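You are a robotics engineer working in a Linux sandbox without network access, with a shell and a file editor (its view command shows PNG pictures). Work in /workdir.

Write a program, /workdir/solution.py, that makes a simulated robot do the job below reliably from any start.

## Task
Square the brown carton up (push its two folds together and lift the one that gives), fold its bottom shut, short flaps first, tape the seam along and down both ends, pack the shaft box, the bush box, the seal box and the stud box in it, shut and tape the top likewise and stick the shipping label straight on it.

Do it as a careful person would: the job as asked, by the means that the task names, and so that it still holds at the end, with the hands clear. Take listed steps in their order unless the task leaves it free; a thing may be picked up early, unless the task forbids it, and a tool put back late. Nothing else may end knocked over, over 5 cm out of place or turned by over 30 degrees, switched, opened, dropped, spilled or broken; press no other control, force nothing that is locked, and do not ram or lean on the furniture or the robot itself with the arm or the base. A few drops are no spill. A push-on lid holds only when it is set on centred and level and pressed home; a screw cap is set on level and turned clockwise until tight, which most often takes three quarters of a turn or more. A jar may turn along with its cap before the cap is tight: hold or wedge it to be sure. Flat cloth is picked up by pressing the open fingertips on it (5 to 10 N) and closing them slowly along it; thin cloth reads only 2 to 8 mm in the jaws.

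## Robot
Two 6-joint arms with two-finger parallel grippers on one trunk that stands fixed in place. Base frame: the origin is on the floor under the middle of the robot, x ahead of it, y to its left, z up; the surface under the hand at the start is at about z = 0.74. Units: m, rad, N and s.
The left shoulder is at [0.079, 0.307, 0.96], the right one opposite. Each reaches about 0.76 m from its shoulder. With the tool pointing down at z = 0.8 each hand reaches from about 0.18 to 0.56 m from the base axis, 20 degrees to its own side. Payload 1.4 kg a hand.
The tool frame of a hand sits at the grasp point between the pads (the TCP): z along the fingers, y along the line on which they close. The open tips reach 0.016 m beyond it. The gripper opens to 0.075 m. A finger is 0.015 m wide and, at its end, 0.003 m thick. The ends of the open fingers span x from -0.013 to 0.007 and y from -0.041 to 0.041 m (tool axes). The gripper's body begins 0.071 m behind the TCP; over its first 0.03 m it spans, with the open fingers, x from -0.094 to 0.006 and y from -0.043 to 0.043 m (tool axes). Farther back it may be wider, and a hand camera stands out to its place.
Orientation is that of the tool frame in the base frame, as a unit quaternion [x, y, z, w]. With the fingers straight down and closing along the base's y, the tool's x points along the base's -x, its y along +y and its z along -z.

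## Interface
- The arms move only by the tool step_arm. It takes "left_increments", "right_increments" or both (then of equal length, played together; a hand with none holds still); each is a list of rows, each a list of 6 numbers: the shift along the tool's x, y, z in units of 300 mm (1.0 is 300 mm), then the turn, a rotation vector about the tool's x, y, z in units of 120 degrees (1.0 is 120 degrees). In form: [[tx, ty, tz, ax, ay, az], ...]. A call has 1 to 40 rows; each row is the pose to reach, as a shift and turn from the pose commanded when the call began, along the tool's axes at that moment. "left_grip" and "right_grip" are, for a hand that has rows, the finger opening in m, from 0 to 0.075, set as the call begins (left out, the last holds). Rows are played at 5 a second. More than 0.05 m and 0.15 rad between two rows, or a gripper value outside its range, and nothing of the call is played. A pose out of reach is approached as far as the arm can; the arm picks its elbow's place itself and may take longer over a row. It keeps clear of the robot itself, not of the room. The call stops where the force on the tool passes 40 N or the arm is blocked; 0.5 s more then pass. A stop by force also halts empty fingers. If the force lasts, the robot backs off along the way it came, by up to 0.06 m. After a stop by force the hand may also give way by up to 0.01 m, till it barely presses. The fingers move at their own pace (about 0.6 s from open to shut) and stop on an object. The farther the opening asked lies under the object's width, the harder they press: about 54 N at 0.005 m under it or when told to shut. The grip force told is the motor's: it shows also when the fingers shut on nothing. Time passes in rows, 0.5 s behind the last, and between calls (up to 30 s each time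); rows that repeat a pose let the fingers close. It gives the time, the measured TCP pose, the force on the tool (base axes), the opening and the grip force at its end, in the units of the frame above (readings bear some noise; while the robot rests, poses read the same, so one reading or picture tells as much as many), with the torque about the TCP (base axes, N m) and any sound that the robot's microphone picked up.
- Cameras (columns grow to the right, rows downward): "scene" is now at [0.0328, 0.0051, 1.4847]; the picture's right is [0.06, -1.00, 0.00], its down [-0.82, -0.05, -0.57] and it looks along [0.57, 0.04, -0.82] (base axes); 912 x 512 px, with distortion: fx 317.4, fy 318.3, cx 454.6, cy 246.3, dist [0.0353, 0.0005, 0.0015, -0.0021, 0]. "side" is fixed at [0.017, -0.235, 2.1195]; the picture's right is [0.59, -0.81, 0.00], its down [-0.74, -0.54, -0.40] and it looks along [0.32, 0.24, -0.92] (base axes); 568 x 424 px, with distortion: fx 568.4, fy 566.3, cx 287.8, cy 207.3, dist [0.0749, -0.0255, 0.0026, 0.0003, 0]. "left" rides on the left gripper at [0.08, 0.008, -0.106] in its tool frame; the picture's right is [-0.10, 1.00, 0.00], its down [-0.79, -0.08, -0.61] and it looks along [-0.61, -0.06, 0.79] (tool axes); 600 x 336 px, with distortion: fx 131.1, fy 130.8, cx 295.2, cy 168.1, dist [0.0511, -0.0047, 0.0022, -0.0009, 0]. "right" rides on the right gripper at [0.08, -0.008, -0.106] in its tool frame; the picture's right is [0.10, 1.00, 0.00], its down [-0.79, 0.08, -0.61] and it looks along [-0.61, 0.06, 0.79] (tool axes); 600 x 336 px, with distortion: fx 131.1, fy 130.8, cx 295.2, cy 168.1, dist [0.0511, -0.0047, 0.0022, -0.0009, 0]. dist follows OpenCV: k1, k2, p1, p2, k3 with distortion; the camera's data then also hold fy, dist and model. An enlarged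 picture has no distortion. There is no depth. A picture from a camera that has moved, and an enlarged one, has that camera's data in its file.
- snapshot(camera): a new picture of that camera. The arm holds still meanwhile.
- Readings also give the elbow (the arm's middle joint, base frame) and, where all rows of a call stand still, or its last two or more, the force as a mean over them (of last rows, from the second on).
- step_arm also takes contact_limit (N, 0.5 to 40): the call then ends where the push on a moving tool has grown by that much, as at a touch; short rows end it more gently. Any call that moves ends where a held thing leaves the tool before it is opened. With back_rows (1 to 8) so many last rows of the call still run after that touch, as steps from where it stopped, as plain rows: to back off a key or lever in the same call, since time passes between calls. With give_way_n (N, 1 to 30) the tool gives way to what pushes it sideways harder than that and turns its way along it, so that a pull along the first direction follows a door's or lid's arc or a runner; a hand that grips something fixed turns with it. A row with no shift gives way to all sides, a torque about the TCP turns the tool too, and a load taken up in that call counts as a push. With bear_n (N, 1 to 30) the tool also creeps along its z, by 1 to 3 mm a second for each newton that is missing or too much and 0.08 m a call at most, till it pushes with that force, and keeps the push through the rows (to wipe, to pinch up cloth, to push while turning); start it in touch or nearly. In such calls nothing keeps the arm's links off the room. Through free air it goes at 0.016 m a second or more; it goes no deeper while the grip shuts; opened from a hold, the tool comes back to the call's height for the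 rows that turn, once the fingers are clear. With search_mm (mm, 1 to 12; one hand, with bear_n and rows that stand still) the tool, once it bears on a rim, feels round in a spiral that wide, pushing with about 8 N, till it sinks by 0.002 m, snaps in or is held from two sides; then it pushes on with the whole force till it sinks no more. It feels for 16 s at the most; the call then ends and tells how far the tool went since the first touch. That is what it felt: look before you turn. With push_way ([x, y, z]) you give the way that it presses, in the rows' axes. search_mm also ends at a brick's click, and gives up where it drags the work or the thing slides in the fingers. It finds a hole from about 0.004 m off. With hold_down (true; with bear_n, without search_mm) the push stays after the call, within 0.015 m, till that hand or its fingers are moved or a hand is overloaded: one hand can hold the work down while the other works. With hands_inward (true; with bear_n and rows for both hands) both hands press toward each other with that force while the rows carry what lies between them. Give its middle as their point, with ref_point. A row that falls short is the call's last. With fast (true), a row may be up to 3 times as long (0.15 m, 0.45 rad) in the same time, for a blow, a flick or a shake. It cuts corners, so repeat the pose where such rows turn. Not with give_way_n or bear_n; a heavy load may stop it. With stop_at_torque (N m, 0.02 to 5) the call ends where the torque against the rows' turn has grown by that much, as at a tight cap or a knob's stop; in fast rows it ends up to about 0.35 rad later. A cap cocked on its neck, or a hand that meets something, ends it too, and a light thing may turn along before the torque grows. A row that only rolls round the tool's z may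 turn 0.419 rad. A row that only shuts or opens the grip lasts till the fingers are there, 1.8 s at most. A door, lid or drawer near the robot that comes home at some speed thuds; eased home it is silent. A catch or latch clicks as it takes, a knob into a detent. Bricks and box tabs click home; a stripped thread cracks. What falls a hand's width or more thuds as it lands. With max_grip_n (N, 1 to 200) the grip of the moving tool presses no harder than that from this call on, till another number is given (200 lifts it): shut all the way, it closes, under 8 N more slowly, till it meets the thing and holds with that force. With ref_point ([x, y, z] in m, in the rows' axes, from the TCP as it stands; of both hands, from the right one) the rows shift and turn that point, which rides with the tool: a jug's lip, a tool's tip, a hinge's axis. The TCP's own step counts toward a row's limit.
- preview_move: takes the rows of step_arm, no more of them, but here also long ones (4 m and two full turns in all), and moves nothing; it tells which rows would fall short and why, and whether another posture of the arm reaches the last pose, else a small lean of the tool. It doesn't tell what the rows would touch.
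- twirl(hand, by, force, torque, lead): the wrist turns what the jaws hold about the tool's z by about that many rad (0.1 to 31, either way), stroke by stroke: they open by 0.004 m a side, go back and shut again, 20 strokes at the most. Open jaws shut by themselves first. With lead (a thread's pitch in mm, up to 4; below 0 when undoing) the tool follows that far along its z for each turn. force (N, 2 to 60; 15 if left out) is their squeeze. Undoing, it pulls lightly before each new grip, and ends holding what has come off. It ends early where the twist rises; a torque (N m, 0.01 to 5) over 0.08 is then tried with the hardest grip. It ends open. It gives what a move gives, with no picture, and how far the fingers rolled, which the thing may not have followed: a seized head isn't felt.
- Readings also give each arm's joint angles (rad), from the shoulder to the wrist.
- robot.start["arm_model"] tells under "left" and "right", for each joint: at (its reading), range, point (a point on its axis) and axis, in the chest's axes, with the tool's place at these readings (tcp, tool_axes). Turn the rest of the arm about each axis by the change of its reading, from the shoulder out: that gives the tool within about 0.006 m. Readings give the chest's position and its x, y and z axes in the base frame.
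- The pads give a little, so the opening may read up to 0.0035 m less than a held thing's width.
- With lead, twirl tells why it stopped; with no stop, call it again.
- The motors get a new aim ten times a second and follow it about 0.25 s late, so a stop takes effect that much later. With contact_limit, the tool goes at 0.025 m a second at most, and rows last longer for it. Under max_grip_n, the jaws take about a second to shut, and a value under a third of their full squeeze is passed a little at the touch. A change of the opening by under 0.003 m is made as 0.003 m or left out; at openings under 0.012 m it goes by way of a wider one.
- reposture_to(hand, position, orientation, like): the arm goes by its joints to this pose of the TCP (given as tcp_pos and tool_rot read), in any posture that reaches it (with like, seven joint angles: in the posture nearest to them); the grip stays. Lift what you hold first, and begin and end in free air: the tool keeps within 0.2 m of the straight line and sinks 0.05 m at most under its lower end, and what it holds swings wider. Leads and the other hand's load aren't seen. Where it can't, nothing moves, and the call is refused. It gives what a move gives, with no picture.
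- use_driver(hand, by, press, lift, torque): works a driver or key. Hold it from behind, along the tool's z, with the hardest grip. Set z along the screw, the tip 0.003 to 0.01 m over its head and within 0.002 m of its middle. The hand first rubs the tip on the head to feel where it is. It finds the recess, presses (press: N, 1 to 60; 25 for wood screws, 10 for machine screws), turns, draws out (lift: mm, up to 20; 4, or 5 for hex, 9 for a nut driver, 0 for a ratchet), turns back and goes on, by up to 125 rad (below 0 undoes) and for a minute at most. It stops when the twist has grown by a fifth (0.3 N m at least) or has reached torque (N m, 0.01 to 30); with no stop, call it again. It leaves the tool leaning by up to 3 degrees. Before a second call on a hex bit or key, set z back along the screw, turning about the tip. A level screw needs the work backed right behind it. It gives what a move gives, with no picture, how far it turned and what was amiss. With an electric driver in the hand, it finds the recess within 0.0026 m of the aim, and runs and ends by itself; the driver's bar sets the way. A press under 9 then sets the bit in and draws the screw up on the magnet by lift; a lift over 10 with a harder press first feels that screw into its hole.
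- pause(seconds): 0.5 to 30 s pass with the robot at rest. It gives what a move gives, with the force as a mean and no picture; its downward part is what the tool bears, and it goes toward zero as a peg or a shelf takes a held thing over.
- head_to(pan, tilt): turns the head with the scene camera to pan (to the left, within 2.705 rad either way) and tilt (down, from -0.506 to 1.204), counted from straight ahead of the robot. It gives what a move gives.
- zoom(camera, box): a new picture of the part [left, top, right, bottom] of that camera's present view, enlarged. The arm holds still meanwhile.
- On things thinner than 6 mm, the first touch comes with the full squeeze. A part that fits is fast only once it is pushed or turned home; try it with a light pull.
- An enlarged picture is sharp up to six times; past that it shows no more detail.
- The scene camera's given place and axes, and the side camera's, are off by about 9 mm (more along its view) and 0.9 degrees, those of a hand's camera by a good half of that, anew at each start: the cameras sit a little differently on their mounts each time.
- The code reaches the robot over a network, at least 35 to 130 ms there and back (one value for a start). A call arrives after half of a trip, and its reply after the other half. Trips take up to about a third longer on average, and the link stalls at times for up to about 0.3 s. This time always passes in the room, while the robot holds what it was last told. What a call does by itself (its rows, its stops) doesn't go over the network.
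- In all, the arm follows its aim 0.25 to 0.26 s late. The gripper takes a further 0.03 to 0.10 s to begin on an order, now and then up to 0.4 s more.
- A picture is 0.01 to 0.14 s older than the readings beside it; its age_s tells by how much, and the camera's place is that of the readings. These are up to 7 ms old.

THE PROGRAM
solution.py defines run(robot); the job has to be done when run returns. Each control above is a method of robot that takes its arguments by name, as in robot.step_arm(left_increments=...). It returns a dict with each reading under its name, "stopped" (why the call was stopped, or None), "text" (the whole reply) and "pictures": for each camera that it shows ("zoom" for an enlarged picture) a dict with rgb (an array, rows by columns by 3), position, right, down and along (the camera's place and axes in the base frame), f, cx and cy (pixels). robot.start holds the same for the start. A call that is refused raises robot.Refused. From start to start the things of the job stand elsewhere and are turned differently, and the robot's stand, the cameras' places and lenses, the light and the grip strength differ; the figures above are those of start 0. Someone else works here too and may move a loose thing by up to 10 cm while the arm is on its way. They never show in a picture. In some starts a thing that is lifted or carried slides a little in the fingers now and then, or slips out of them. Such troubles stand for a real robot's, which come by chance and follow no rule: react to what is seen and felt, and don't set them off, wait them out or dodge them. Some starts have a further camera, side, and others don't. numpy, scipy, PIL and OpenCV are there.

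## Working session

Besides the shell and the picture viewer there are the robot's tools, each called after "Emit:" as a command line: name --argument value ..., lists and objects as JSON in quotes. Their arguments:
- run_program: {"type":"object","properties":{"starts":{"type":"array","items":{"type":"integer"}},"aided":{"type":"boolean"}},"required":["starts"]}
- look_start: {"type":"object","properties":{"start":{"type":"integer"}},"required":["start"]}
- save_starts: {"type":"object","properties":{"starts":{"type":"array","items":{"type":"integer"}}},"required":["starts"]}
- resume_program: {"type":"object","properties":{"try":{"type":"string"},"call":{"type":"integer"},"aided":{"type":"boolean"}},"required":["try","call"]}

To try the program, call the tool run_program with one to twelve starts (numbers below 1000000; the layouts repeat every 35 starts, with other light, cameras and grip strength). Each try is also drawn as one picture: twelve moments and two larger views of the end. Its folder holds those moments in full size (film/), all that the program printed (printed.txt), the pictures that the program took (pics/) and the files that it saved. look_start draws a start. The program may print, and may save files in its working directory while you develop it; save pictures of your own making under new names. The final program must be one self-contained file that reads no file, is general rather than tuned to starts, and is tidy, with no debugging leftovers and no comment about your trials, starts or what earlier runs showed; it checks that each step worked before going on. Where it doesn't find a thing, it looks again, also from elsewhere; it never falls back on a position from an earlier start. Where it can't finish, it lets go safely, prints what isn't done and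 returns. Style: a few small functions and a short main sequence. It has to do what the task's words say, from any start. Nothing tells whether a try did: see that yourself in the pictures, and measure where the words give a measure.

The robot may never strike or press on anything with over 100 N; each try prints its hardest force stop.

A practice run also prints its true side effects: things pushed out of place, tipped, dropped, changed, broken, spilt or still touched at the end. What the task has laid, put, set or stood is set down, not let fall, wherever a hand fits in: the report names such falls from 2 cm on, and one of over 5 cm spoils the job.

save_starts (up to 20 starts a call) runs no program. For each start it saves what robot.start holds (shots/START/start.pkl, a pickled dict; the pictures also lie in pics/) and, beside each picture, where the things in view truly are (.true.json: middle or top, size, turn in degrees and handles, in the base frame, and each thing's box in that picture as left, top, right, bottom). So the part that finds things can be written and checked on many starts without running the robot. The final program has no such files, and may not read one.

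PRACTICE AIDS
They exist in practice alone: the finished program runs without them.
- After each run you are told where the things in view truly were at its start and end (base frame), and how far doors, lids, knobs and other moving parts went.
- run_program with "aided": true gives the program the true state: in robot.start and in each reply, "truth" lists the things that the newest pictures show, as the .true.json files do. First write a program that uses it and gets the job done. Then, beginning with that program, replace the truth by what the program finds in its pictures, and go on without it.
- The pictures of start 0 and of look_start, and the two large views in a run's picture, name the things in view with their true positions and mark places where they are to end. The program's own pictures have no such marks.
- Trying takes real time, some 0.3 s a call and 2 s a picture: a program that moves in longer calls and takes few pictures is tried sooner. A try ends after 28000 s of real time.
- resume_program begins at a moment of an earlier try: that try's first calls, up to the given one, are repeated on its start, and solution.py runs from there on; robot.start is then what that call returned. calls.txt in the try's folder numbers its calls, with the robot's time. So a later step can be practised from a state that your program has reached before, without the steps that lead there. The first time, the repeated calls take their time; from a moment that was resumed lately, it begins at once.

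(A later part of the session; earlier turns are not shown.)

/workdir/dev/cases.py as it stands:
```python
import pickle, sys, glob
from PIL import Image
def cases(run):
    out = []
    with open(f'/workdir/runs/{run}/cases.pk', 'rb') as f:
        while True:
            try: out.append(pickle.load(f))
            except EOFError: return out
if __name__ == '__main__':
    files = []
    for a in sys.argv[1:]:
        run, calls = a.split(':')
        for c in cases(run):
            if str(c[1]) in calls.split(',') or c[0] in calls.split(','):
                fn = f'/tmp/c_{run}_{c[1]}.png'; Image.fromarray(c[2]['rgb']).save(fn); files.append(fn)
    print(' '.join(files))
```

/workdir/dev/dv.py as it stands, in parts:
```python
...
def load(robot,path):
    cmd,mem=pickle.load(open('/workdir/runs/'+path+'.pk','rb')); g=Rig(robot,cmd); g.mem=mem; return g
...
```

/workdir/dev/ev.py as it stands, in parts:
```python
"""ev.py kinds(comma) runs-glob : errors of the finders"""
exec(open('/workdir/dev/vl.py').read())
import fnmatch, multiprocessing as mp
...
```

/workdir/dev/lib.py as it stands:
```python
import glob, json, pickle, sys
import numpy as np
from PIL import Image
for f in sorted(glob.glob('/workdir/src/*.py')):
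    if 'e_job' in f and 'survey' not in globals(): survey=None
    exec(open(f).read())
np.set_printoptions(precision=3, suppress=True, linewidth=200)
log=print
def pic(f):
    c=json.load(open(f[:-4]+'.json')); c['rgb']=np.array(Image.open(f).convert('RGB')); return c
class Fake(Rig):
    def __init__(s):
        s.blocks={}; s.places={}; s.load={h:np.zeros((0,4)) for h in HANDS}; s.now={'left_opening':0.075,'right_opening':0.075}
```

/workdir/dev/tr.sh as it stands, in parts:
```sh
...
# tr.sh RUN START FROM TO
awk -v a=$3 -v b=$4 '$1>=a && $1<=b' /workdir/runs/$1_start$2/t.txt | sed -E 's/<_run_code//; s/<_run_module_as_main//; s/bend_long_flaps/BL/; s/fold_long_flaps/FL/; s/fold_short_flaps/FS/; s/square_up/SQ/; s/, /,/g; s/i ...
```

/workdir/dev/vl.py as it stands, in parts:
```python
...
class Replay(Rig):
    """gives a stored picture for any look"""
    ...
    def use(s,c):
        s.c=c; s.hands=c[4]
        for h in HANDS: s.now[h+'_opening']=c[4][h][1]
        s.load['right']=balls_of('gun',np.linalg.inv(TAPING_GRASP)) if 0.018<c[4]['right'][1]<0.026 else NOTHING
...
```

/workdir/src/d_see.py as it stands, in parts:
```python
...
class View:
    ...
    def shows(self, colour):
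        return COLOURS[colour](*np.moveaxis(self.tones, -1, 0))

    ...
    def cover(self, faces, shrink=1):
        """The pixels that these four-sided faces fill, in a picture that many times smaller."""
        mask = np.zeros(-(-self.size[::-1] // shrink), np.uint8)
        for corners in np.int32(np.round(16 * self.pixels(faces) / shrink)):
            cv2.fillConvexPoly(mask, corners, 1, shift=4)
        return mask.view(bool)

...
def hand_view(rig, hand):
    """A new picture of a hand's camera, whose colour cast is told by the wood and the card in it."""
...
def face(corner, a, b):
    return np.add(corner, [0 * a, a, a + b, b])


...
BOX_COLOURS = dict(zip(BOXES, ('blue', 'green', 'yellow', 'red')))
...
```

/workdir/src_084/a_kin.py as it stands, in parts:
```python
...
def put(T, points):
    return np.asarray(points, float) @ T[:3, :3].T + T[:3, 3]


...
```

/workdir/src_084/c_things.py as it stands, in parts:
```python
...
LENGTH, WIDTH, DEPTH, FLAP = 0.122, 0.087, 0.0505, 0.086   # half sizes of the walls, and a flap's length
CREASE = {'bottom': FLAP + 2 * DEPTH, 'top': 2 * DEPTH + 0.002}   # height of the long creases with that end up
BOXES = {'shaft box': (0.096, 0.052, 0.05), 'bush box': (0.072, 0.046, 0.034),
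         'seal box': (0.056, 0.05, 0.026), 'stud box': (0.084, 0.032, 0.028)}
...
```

View /workdir/v/a.png

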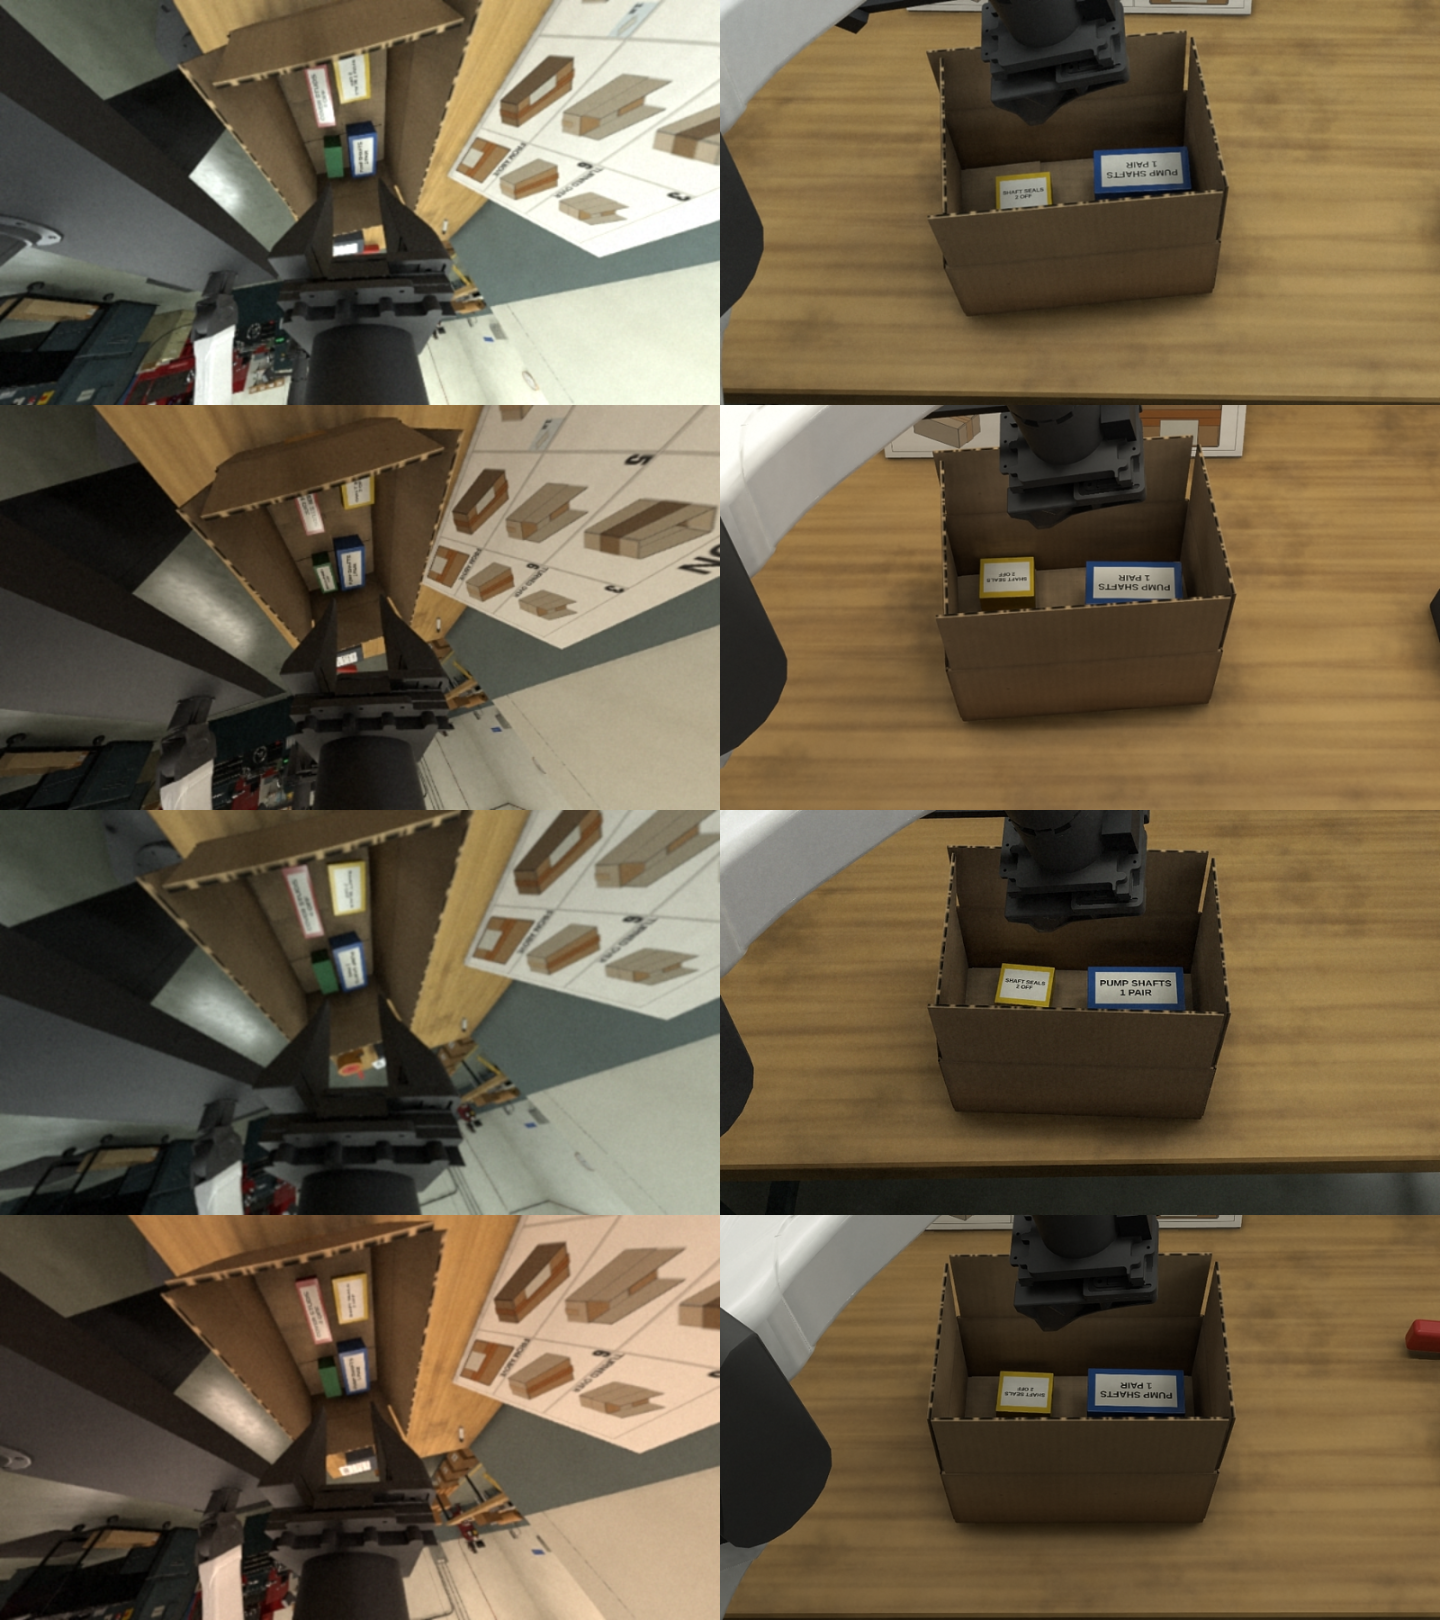

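```bash
cd /workdir && grep -h "  in .*stud" runs/08[23]_*/o.txt; for s in 71 78; do grep -n "lower_box" runs/083_start$s/t.txt | sed -E 's/<_run_code//; s/, /,/g; s/insist<//; s/ +$//; s/<persist<pack//; s/<persist//' | cut -d: -f2- | cut -c1-190 | sed -n '11,46p'; echo; done
```

```text
  in shaf [ 39. -60.  32.] 86 0 bush [-31. -74.  24.] -89 0 seal [34. 49. 20.] 89 0 stud [-22.  24.  21.] 86 4
  in shaf [ 26. -58.  32.] -89 0 bush [-26. -64.  30.] 90 90 seal [45. 56. 20.] 85 0 stud [-21.  49.  21.] 88 0
  in shaf [ 29. -57.  32.] 87 0 bush [-25. -66.  31.] 86 90 seal [46. 55. 20.] 86 0 stud [-13.  49.  22.] 87 0
  in shaf [ 39. -66.  32.] 86 180 bush [-32. -76.  24.] 90 0 seal [52. 41. 20.] 86 0 stud [-22.  29.  21.] 87 4
  in shaf [ 28. -67.  32.] 86 0 bush [-32. -70.  30.] 81 90 seal [28. 54. 20.] 89 0 stud [-24.  39.  21.] 85 0
  in shaf [ 28. -45.  32.] 88 0 bush [-33. -56.  30.] 79 90 seal [60. 64. 20.] 88 0 stud [-11.  59.  21.] 87 0
  in shaf [ 22. -61.  32.] 83 0 bush [-33. -66.  30.] 87 90 seal [59. 66. 20.] 87 0 stud [-21.  59.  21.] 86 0
483 855 track<lower_box C[456,3,792]/-3/0 bbf=90 bw=92 fbf=90 lbf=94 L[-7,-58,208]F[0,1,3]o46
485 857 track<lower_box C[454,4,792]/-3/0 bbf=90 bw=92 fbf=90 rbf=90 L[-2,-61,153]F[0,0,2]o46 bush[449,-61,901]/-95/2
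486 858 track<lower_box C[454,4,792]/-3/0 bbf=90 bw=92 fbf=90 lbf=94 rbf=90 L[-9,-62,84]F[0,0,1]o46 bush[442,-59,832]/-95/0
487 860 track<lower_box C[454,4,792]/-3/0 bbf=90 bw=92 fbf=90 lbf=94 rbf=90 L[-19,-62,65]F[-1,-1,-1]o46 bush[434,-56,813]/-94/3
489 861 track<lower_box C[454,3,792]/-3/0 bbf=90 bw=92 fbf=90 lbf=94 rbf=90 L[-21,-67,62]F[1,-8,-14]o46 bush[433,-60,813]/-93/3
490 862 lower_box C[454,3,792]/-3/0 bbf=90 bw=92 fbf=90 lbf=94 rbf=90 L[-21,-67,61]F[3,-10,-18]o46
491 863 grip<release<lower_box C[457,-1,792]/-3/0 bbf=90 bw=92 fbf=90 lbf=94 rbf=90 L[-27,-67,61]F[3,-9,-18]o57 shaf[482,-60,772]/-92/0 bush[430,-64,770]/-93/90
493 866 lower_box C[457,-1,792]/-3/0 bbf=90 bw=92 fbf=90 rbf=90 L[-6,-57,218]F[0,0,1]o58
509 891 travel<lower_box C[459,-1,792]/-3/0 bbf=90 bw=92 fbf=90 lbf=94 L[-4,36,217]F[0,0,1]o49 seal[458,47,961]/-100/23
510 892 track<lower_box C[459,-1,792]/-3/0 bbf=90 bw=92 fbf=90 lbf=94 L[-4,36,217]F[0,0,1]o49
512 893 track<lower_box C[459,-1,792]/-3/0 bbf=90 bw=92 fbf=90 lbf=94 L[-1,30,150]F[0,0,0]o49 seal[462,41,895]/-97/17
513 895 track<lower_box C[459,-1,792]/-3/0 bbf=90 bw=92 fbf=90 lbf=94 rbf=90 L[10,29,80]F[0,0,0]o49 seal[473,37,827]/-95/11
514 896 track<lower_box C[459,-1,792]/-3/0 bbf=90 bw=92 fbf=90 lbf=94 ltf=2 rbf=90 L[33,38,55]F[1,-1,-2]o49 seal[495,47,802]/-96/12
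516 897 track<lower_box C[459,-1,792]/-3/0 bbf=90 bw=92 fbf=90 lbf=94 ltf=12 rbf=90 L[38,41,42]F[1,-2,-6]o49 seal[502,51,791]/-95/10
517 898 lower_box C[459,-1,792]/-3/0 bbf=90 bw=92 fbf=90 lbf=94 ltf=12 rbf=90 L[39,42,40]F[2,-2,-10]o49 seal[503,52,790]/-95/10
518 900 grip<release<lower_box C[460,-2,792]/-2/0 bbf=90 bw=92 fbf=90 lbf=90 ltf=12 rbf=90 L[39,42,40]F[2,-2,-10]o61 seal[507,51,760]/-98/0
520 902 lower_box C[460,-2,792]/-2/0 bbf=90 bw=92 fbf=90 lbf=90 L[-3,35,216]F[0,0,1]o61
533 927 travel<lower_box C[460,-2,792]/-2/0 bbf=90 bw=92 fbf=90 lbf=90 L[-7,23,216]F[0,0,2]o32 stud[456,44,958]/81/22
534 928 track<lower_box C[460,-2,792]/-2/0 bbf=90 bw=92 fbf=90 lbf=90 L[-7,22,216]F[0,0,2]o32
536 929 track<lower_box C[460,-2,792]/-2/0 bbf=90 bw=92 fbf=90 lbf=90 L[-2,17,152]F[0,0,1]o32 stud[461,38,896]/84/17
537 931 track<lower_box C[460,-2,792]/-2/0 bbf=90 bw=92 fbf=90 lbf=90 rbf=90 L[-12,18,82]F[0,0,1]o32 stud[452,38,829]/86/10
538 932 track<lower_box C[459,-1,792]/-2/0 bbf=90 bw=92 fbf=90 lbf=90 ltf=4 rbf=90 L[-28,25,60]F[-1,-1,-1]o32 seal[505,53,760]/-97/0 stud[437,50,807]/86/9
540 933 track<lower_box C[459,-1,792]/-2/0 bbf=90 bw=92 fbf=90 lbf=90 ltf=16 rbf=90 L[-27,23,43]F[-1,-2,-7]o32 stud[439,48,795]/86/3
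541 934 lower_box C[459,-1,792]/-2/0 bbf=90 bw=92 fbf=90 lbf=90 ltf=20 rbf=90 L[-27,25,38]F[-1,-2,-10]o32 stud[439,49,790]/86/3
542 936 grip<release<lower_box C[459,-1,792]/-2/0 bbf=90 bw=92 fbf=90 lbf=90 ltf=20 rbf=90 L[-27,25,38]F[-1,-2,-10]o44 stud[439,49,761]/86/0
544 939 lower_box C[458,-1,792]/-2/0 bbf=90 bw=92 lbf=90 ltf=7 L[-2,17,219]F[0,0,1]o44

470 734 track<lower_box C[458,91,792]/7/0 bbf=90 bw=92 fbf=90 rbf=90 L[2,-60,210]F[0,0,3]o46
472 736 track<lower_box C[458,91,792]/7/0 bbf=90 bw=92 fbf=90 rbf=90 L[-1,-63,149]F[0,0,2]o46 bush[468,23,898]/-83/1
473 737 track<lower_box C[458,91,792]/7/0 bbf=90 bw=92 fbf=90 lbf=90 rbf=90 L[-6,-66,87]F[0,0,1]o46 bush[464,21,837]/-84/1
474 739 track<lower_box C[458,91,792]/7/0 bbf=90 bw=92 fbf=90 lbf=90 rbf=90 L[-21,-65,64]F[-1,-2,-2]o46 bush[449,21,813]/-83/2
476 740 track<lower_box C[465,79,792]/6/0 bbf=90 bw=92 fbf=90 lbf=90 rbf=90 L[-23,-67,61]F[2,-8,-15]o46 shaf[500,17,772]/92/0 bush[455,8,813]/-83/4
477 741 lower_box C[465,79,792]/6/0 bbf=90 bw=92 fbf=90 lbf=90 rbf=90 L[-22,-67,60]F[4,-11,-21]o46
478 742 grip<release<lower_box C[472,72,792]/7/0 bbf=90 bw=92 fbf=90 lbf=90 rbf=90 L[-27,-68,60]F[3,-8,-18]o58 shaf[509,9,772]/93/0 bush[450,0,770]/-92/90
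480 745 lower_box C[473,71,792]/7/0 bbf=90 bw=92 rbf=90 L[-8,-44,225]F[0,0,0]o58
498 779 travel<lower_box C[473,72,792]/7/0 bbf=90 bw=92 fbf=90 lbf=90 L[-4,31,223]F[0,0,0]o49 seal[465,109,969]/-87/21
499 779 track<lower_box C[473,72,792]/7/0 bbf=90 bw=92 fbf=90 lbf=90 L[-5,31,222]F[0,0,0]o49
501 781 track<lower_box C[473,72,792]/7/0 bbf=90 bw=92 fbf=90 lbf=90 L[-3,32,146]F[0,0,0]o49 seal[467,108,895]/-85/15
502 782 track<lower_box C[473,72,792]/7/0 bbf=90 bw=92 fbf=90 lbf=90 rbf=90 L[8,30,80]F[0,0,0]o49 seal[480,109,829]/-84/12
503 783 track<lower_box C[473,72,792]/7/0 bbf=90 bw=92 fbf=90 lbf=90 ltf=3 rbf=90 L[33,33,61]F[1,0,-3]o49 seal[504,113,810]/-84/12
505 784 track<lower_box C[478,71,792]/7/0 bbf=90 bw=92 fbf=90 ftf=-2 lbf=90 ltf=10 rbf=90 L[31,41,45]F[1,-1,-9]o49 shaf[512,7,772]/93/0 bush[453,-2,770]/-92/90 seal[506,122,797]/-84/4
506 786 lower_box C[478,71,792]/7/0 bbf=90 bw=92 fbf=90 ftf=-2 lbf=90 ltf=10 rbf=90 L[31,41,45]F[2,-1,-13]o49
507 788 grip<release<lower_box C[481,72,792]/6/0 bbf=90 bw=92 fbf=90 lbf=90 ltf=3 rbf=90 L[24,50,52]F[3,-1,-15]o61 shaf[514,8,772]/92/0 seal[501,128,760]/-85/0
509 790 lower_box C[481,72,792]/6/0 bbf=90 bw=92 fbf=90 lbf=90 L[-10,18,167]F[-5,4,19]o61
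539 838 travel<lower_box C[450,90,792]/8/0 bbf=90 bw=92 lbf=90 L[-5,19,217]F[0,0,2]o32 stud[441,135,961]/93/19
540 839 track<lower_box C[450,90,792]/8/0 bbf=90 bw=92 lbf=90 L[-4,20,218]F[0,0,2]o32
542 840 track<lower_box C[451,91,792]/8/0 bbf=90 bw=92 fbf=90 lbf=90 L[-4,16,151]F[0,0,1]o32 stud[444,131,897]/95/14
543 842 track<lower_box C[451,91,792]/8/0 bbf=90 bw=92 fbf=90 lbf=90 rbf=90 L[-14,14,85]F[0,0,0]o32 stud[435,128,833]/95/12
544 843 track<lower_box C[451,91,792]/8/0 bbf=90 bw=92 fbf=90 lbf=90 ltf=3 rbf=90 L[-29,29,60]F[-1,-2,-3]o32 stud[419,142,809]/95/8
546 844 track<lower_box C[451,91,792]/8/0 bbf=90 bw=92 fbf=90 lbf=90 ltf=24 rbf=90 L[-35,20,38]F[-1,-2,-9]o32 stud[416,132,791]/95/2
547 846 lower_box C[450,90,792]/8/0 bbf=90 bw=92 fbf=90 lbf=90 ltf=28 rbf=90 L[-31,15,35]F[0,-2,-13]o32 stud[419,127,788]/94/3
548 847 grip<release<lower_box C[450,90,792]/8/0 bbf=90 bw=92 fbf=90 lbf=90 ltf=28 rbf=90 L[-31,15,35]F[0,-2,-13]o44 stud[420,126,761]/93/0
550 850 lower_box C[450,90,792]/8/0 bbf=90 bw=92 lbf=90 ltf=12 L[-3,19,221]F[0,0,1]o44
```

```bash
cd /workdir && cat > /tmp/c.py <<'E'
exec(open('/workdir/dev/vl.py').read())
out=pickle.load(open('/tmp/boxcases.pk','rb')); rig=Replay()
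for r,c in out:
    if c[0].startswith('packed '):
        rig.use(c); rig.call=lambda *a,**k: {'pictures':{'left':c[2]}}; view=hand_view(rig,'left'); C=c[5]; row=[]
        for name in BOXES:
            inner = view.cover(put(C, face([-0.075, -0.11, BOXES[name][2]], 0.15 * X, 0.22 * Y))[None])
            inner &= view.cover(put(C, face([-WIDTH, -LENGTH, CREASE['top'] + FLAP], 2 * WIDTH * X, 2 * LENGTH * Y))[None])
            row.append(int((inner & view.shows(BOX_COLOURS[name])).sum()))
        t=view.tones
        print(r[4:],c[0][7:],row,[int((inner&(t[...,1]>t[...,2]+k)&(t[...,1]>0.15)).sum()) for k in (0.05,0.1,0.15)])
E
python3 /tmp/c.py
```

```text
start67 shaft box [258, 0, 0, 1] [23, 14, 7]
start67 bush box [281, 184, 85, 0] [28, 19, 9]
start67 seal box [136, 82, 453, 0] [5, 0, 0]
start67 stud box [166, 87, 678, 233] [583, 422, 306]
start71 shaft box [30, 0, 0, 0] [0, 0, 0]
start71 bush box [44, 1216, 335, 0] [0, 0, 0]
start71 seal box [111, 337, 162, 0] [1, 0, 0]
start71 stud box [69, 388, 184, 23] [537, 328, 171]
start72 shaft box [113, 0, 0, 0] [4, 0, 0]
start72 bush box [413, 771, 317, 0] [4, 1, 0]
start72 seal box [20, 226, 262, 3] [7, 5, 2]
start72 stud box [32, 243, 218, 92] [391, 237, 139]
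start73 shaft box [1675, 0, 0, 0] [4, 2, 0]
start73 bush box [1979, 566, 207, 0] [3, 0, 0]
start73 seal box [723, 104, 306, 0] [5, 0, 0]
start73 stud box [840, 110, 399, 185] [564, 422, 276]
start78 shaft box [113, 0, 0, 0] [0, 0, 0]
start78 bush box [644, 843, 274, 0] [0, 0, 0]
start78 seal box [136, 446, 525, 0] [0, 0, 0]
start78 stud box [142, 375, 114, 1] [289, 163, 57]
start86 shaft box [100, 0, 1, 0] [0, 0, 0]
start86 bush box [387, 344, 254, 0] [0, 0, 0]
start86 seal box [118, 86, 233, 0] [0, 0, 0]
start86 stud box [180, 90, 359, 95] [624, 443, 281]
start90 shaft box [558, 0, 0, 0] [0, 0, 0]
start90 bush box [675, 312, 316, 0] [3, 0, 0]
start90 seal box [137, 79, 190, 0] [0, 0, 0]
start90 stud box [184, 87, 203, 0] [123, 56, 23]
```

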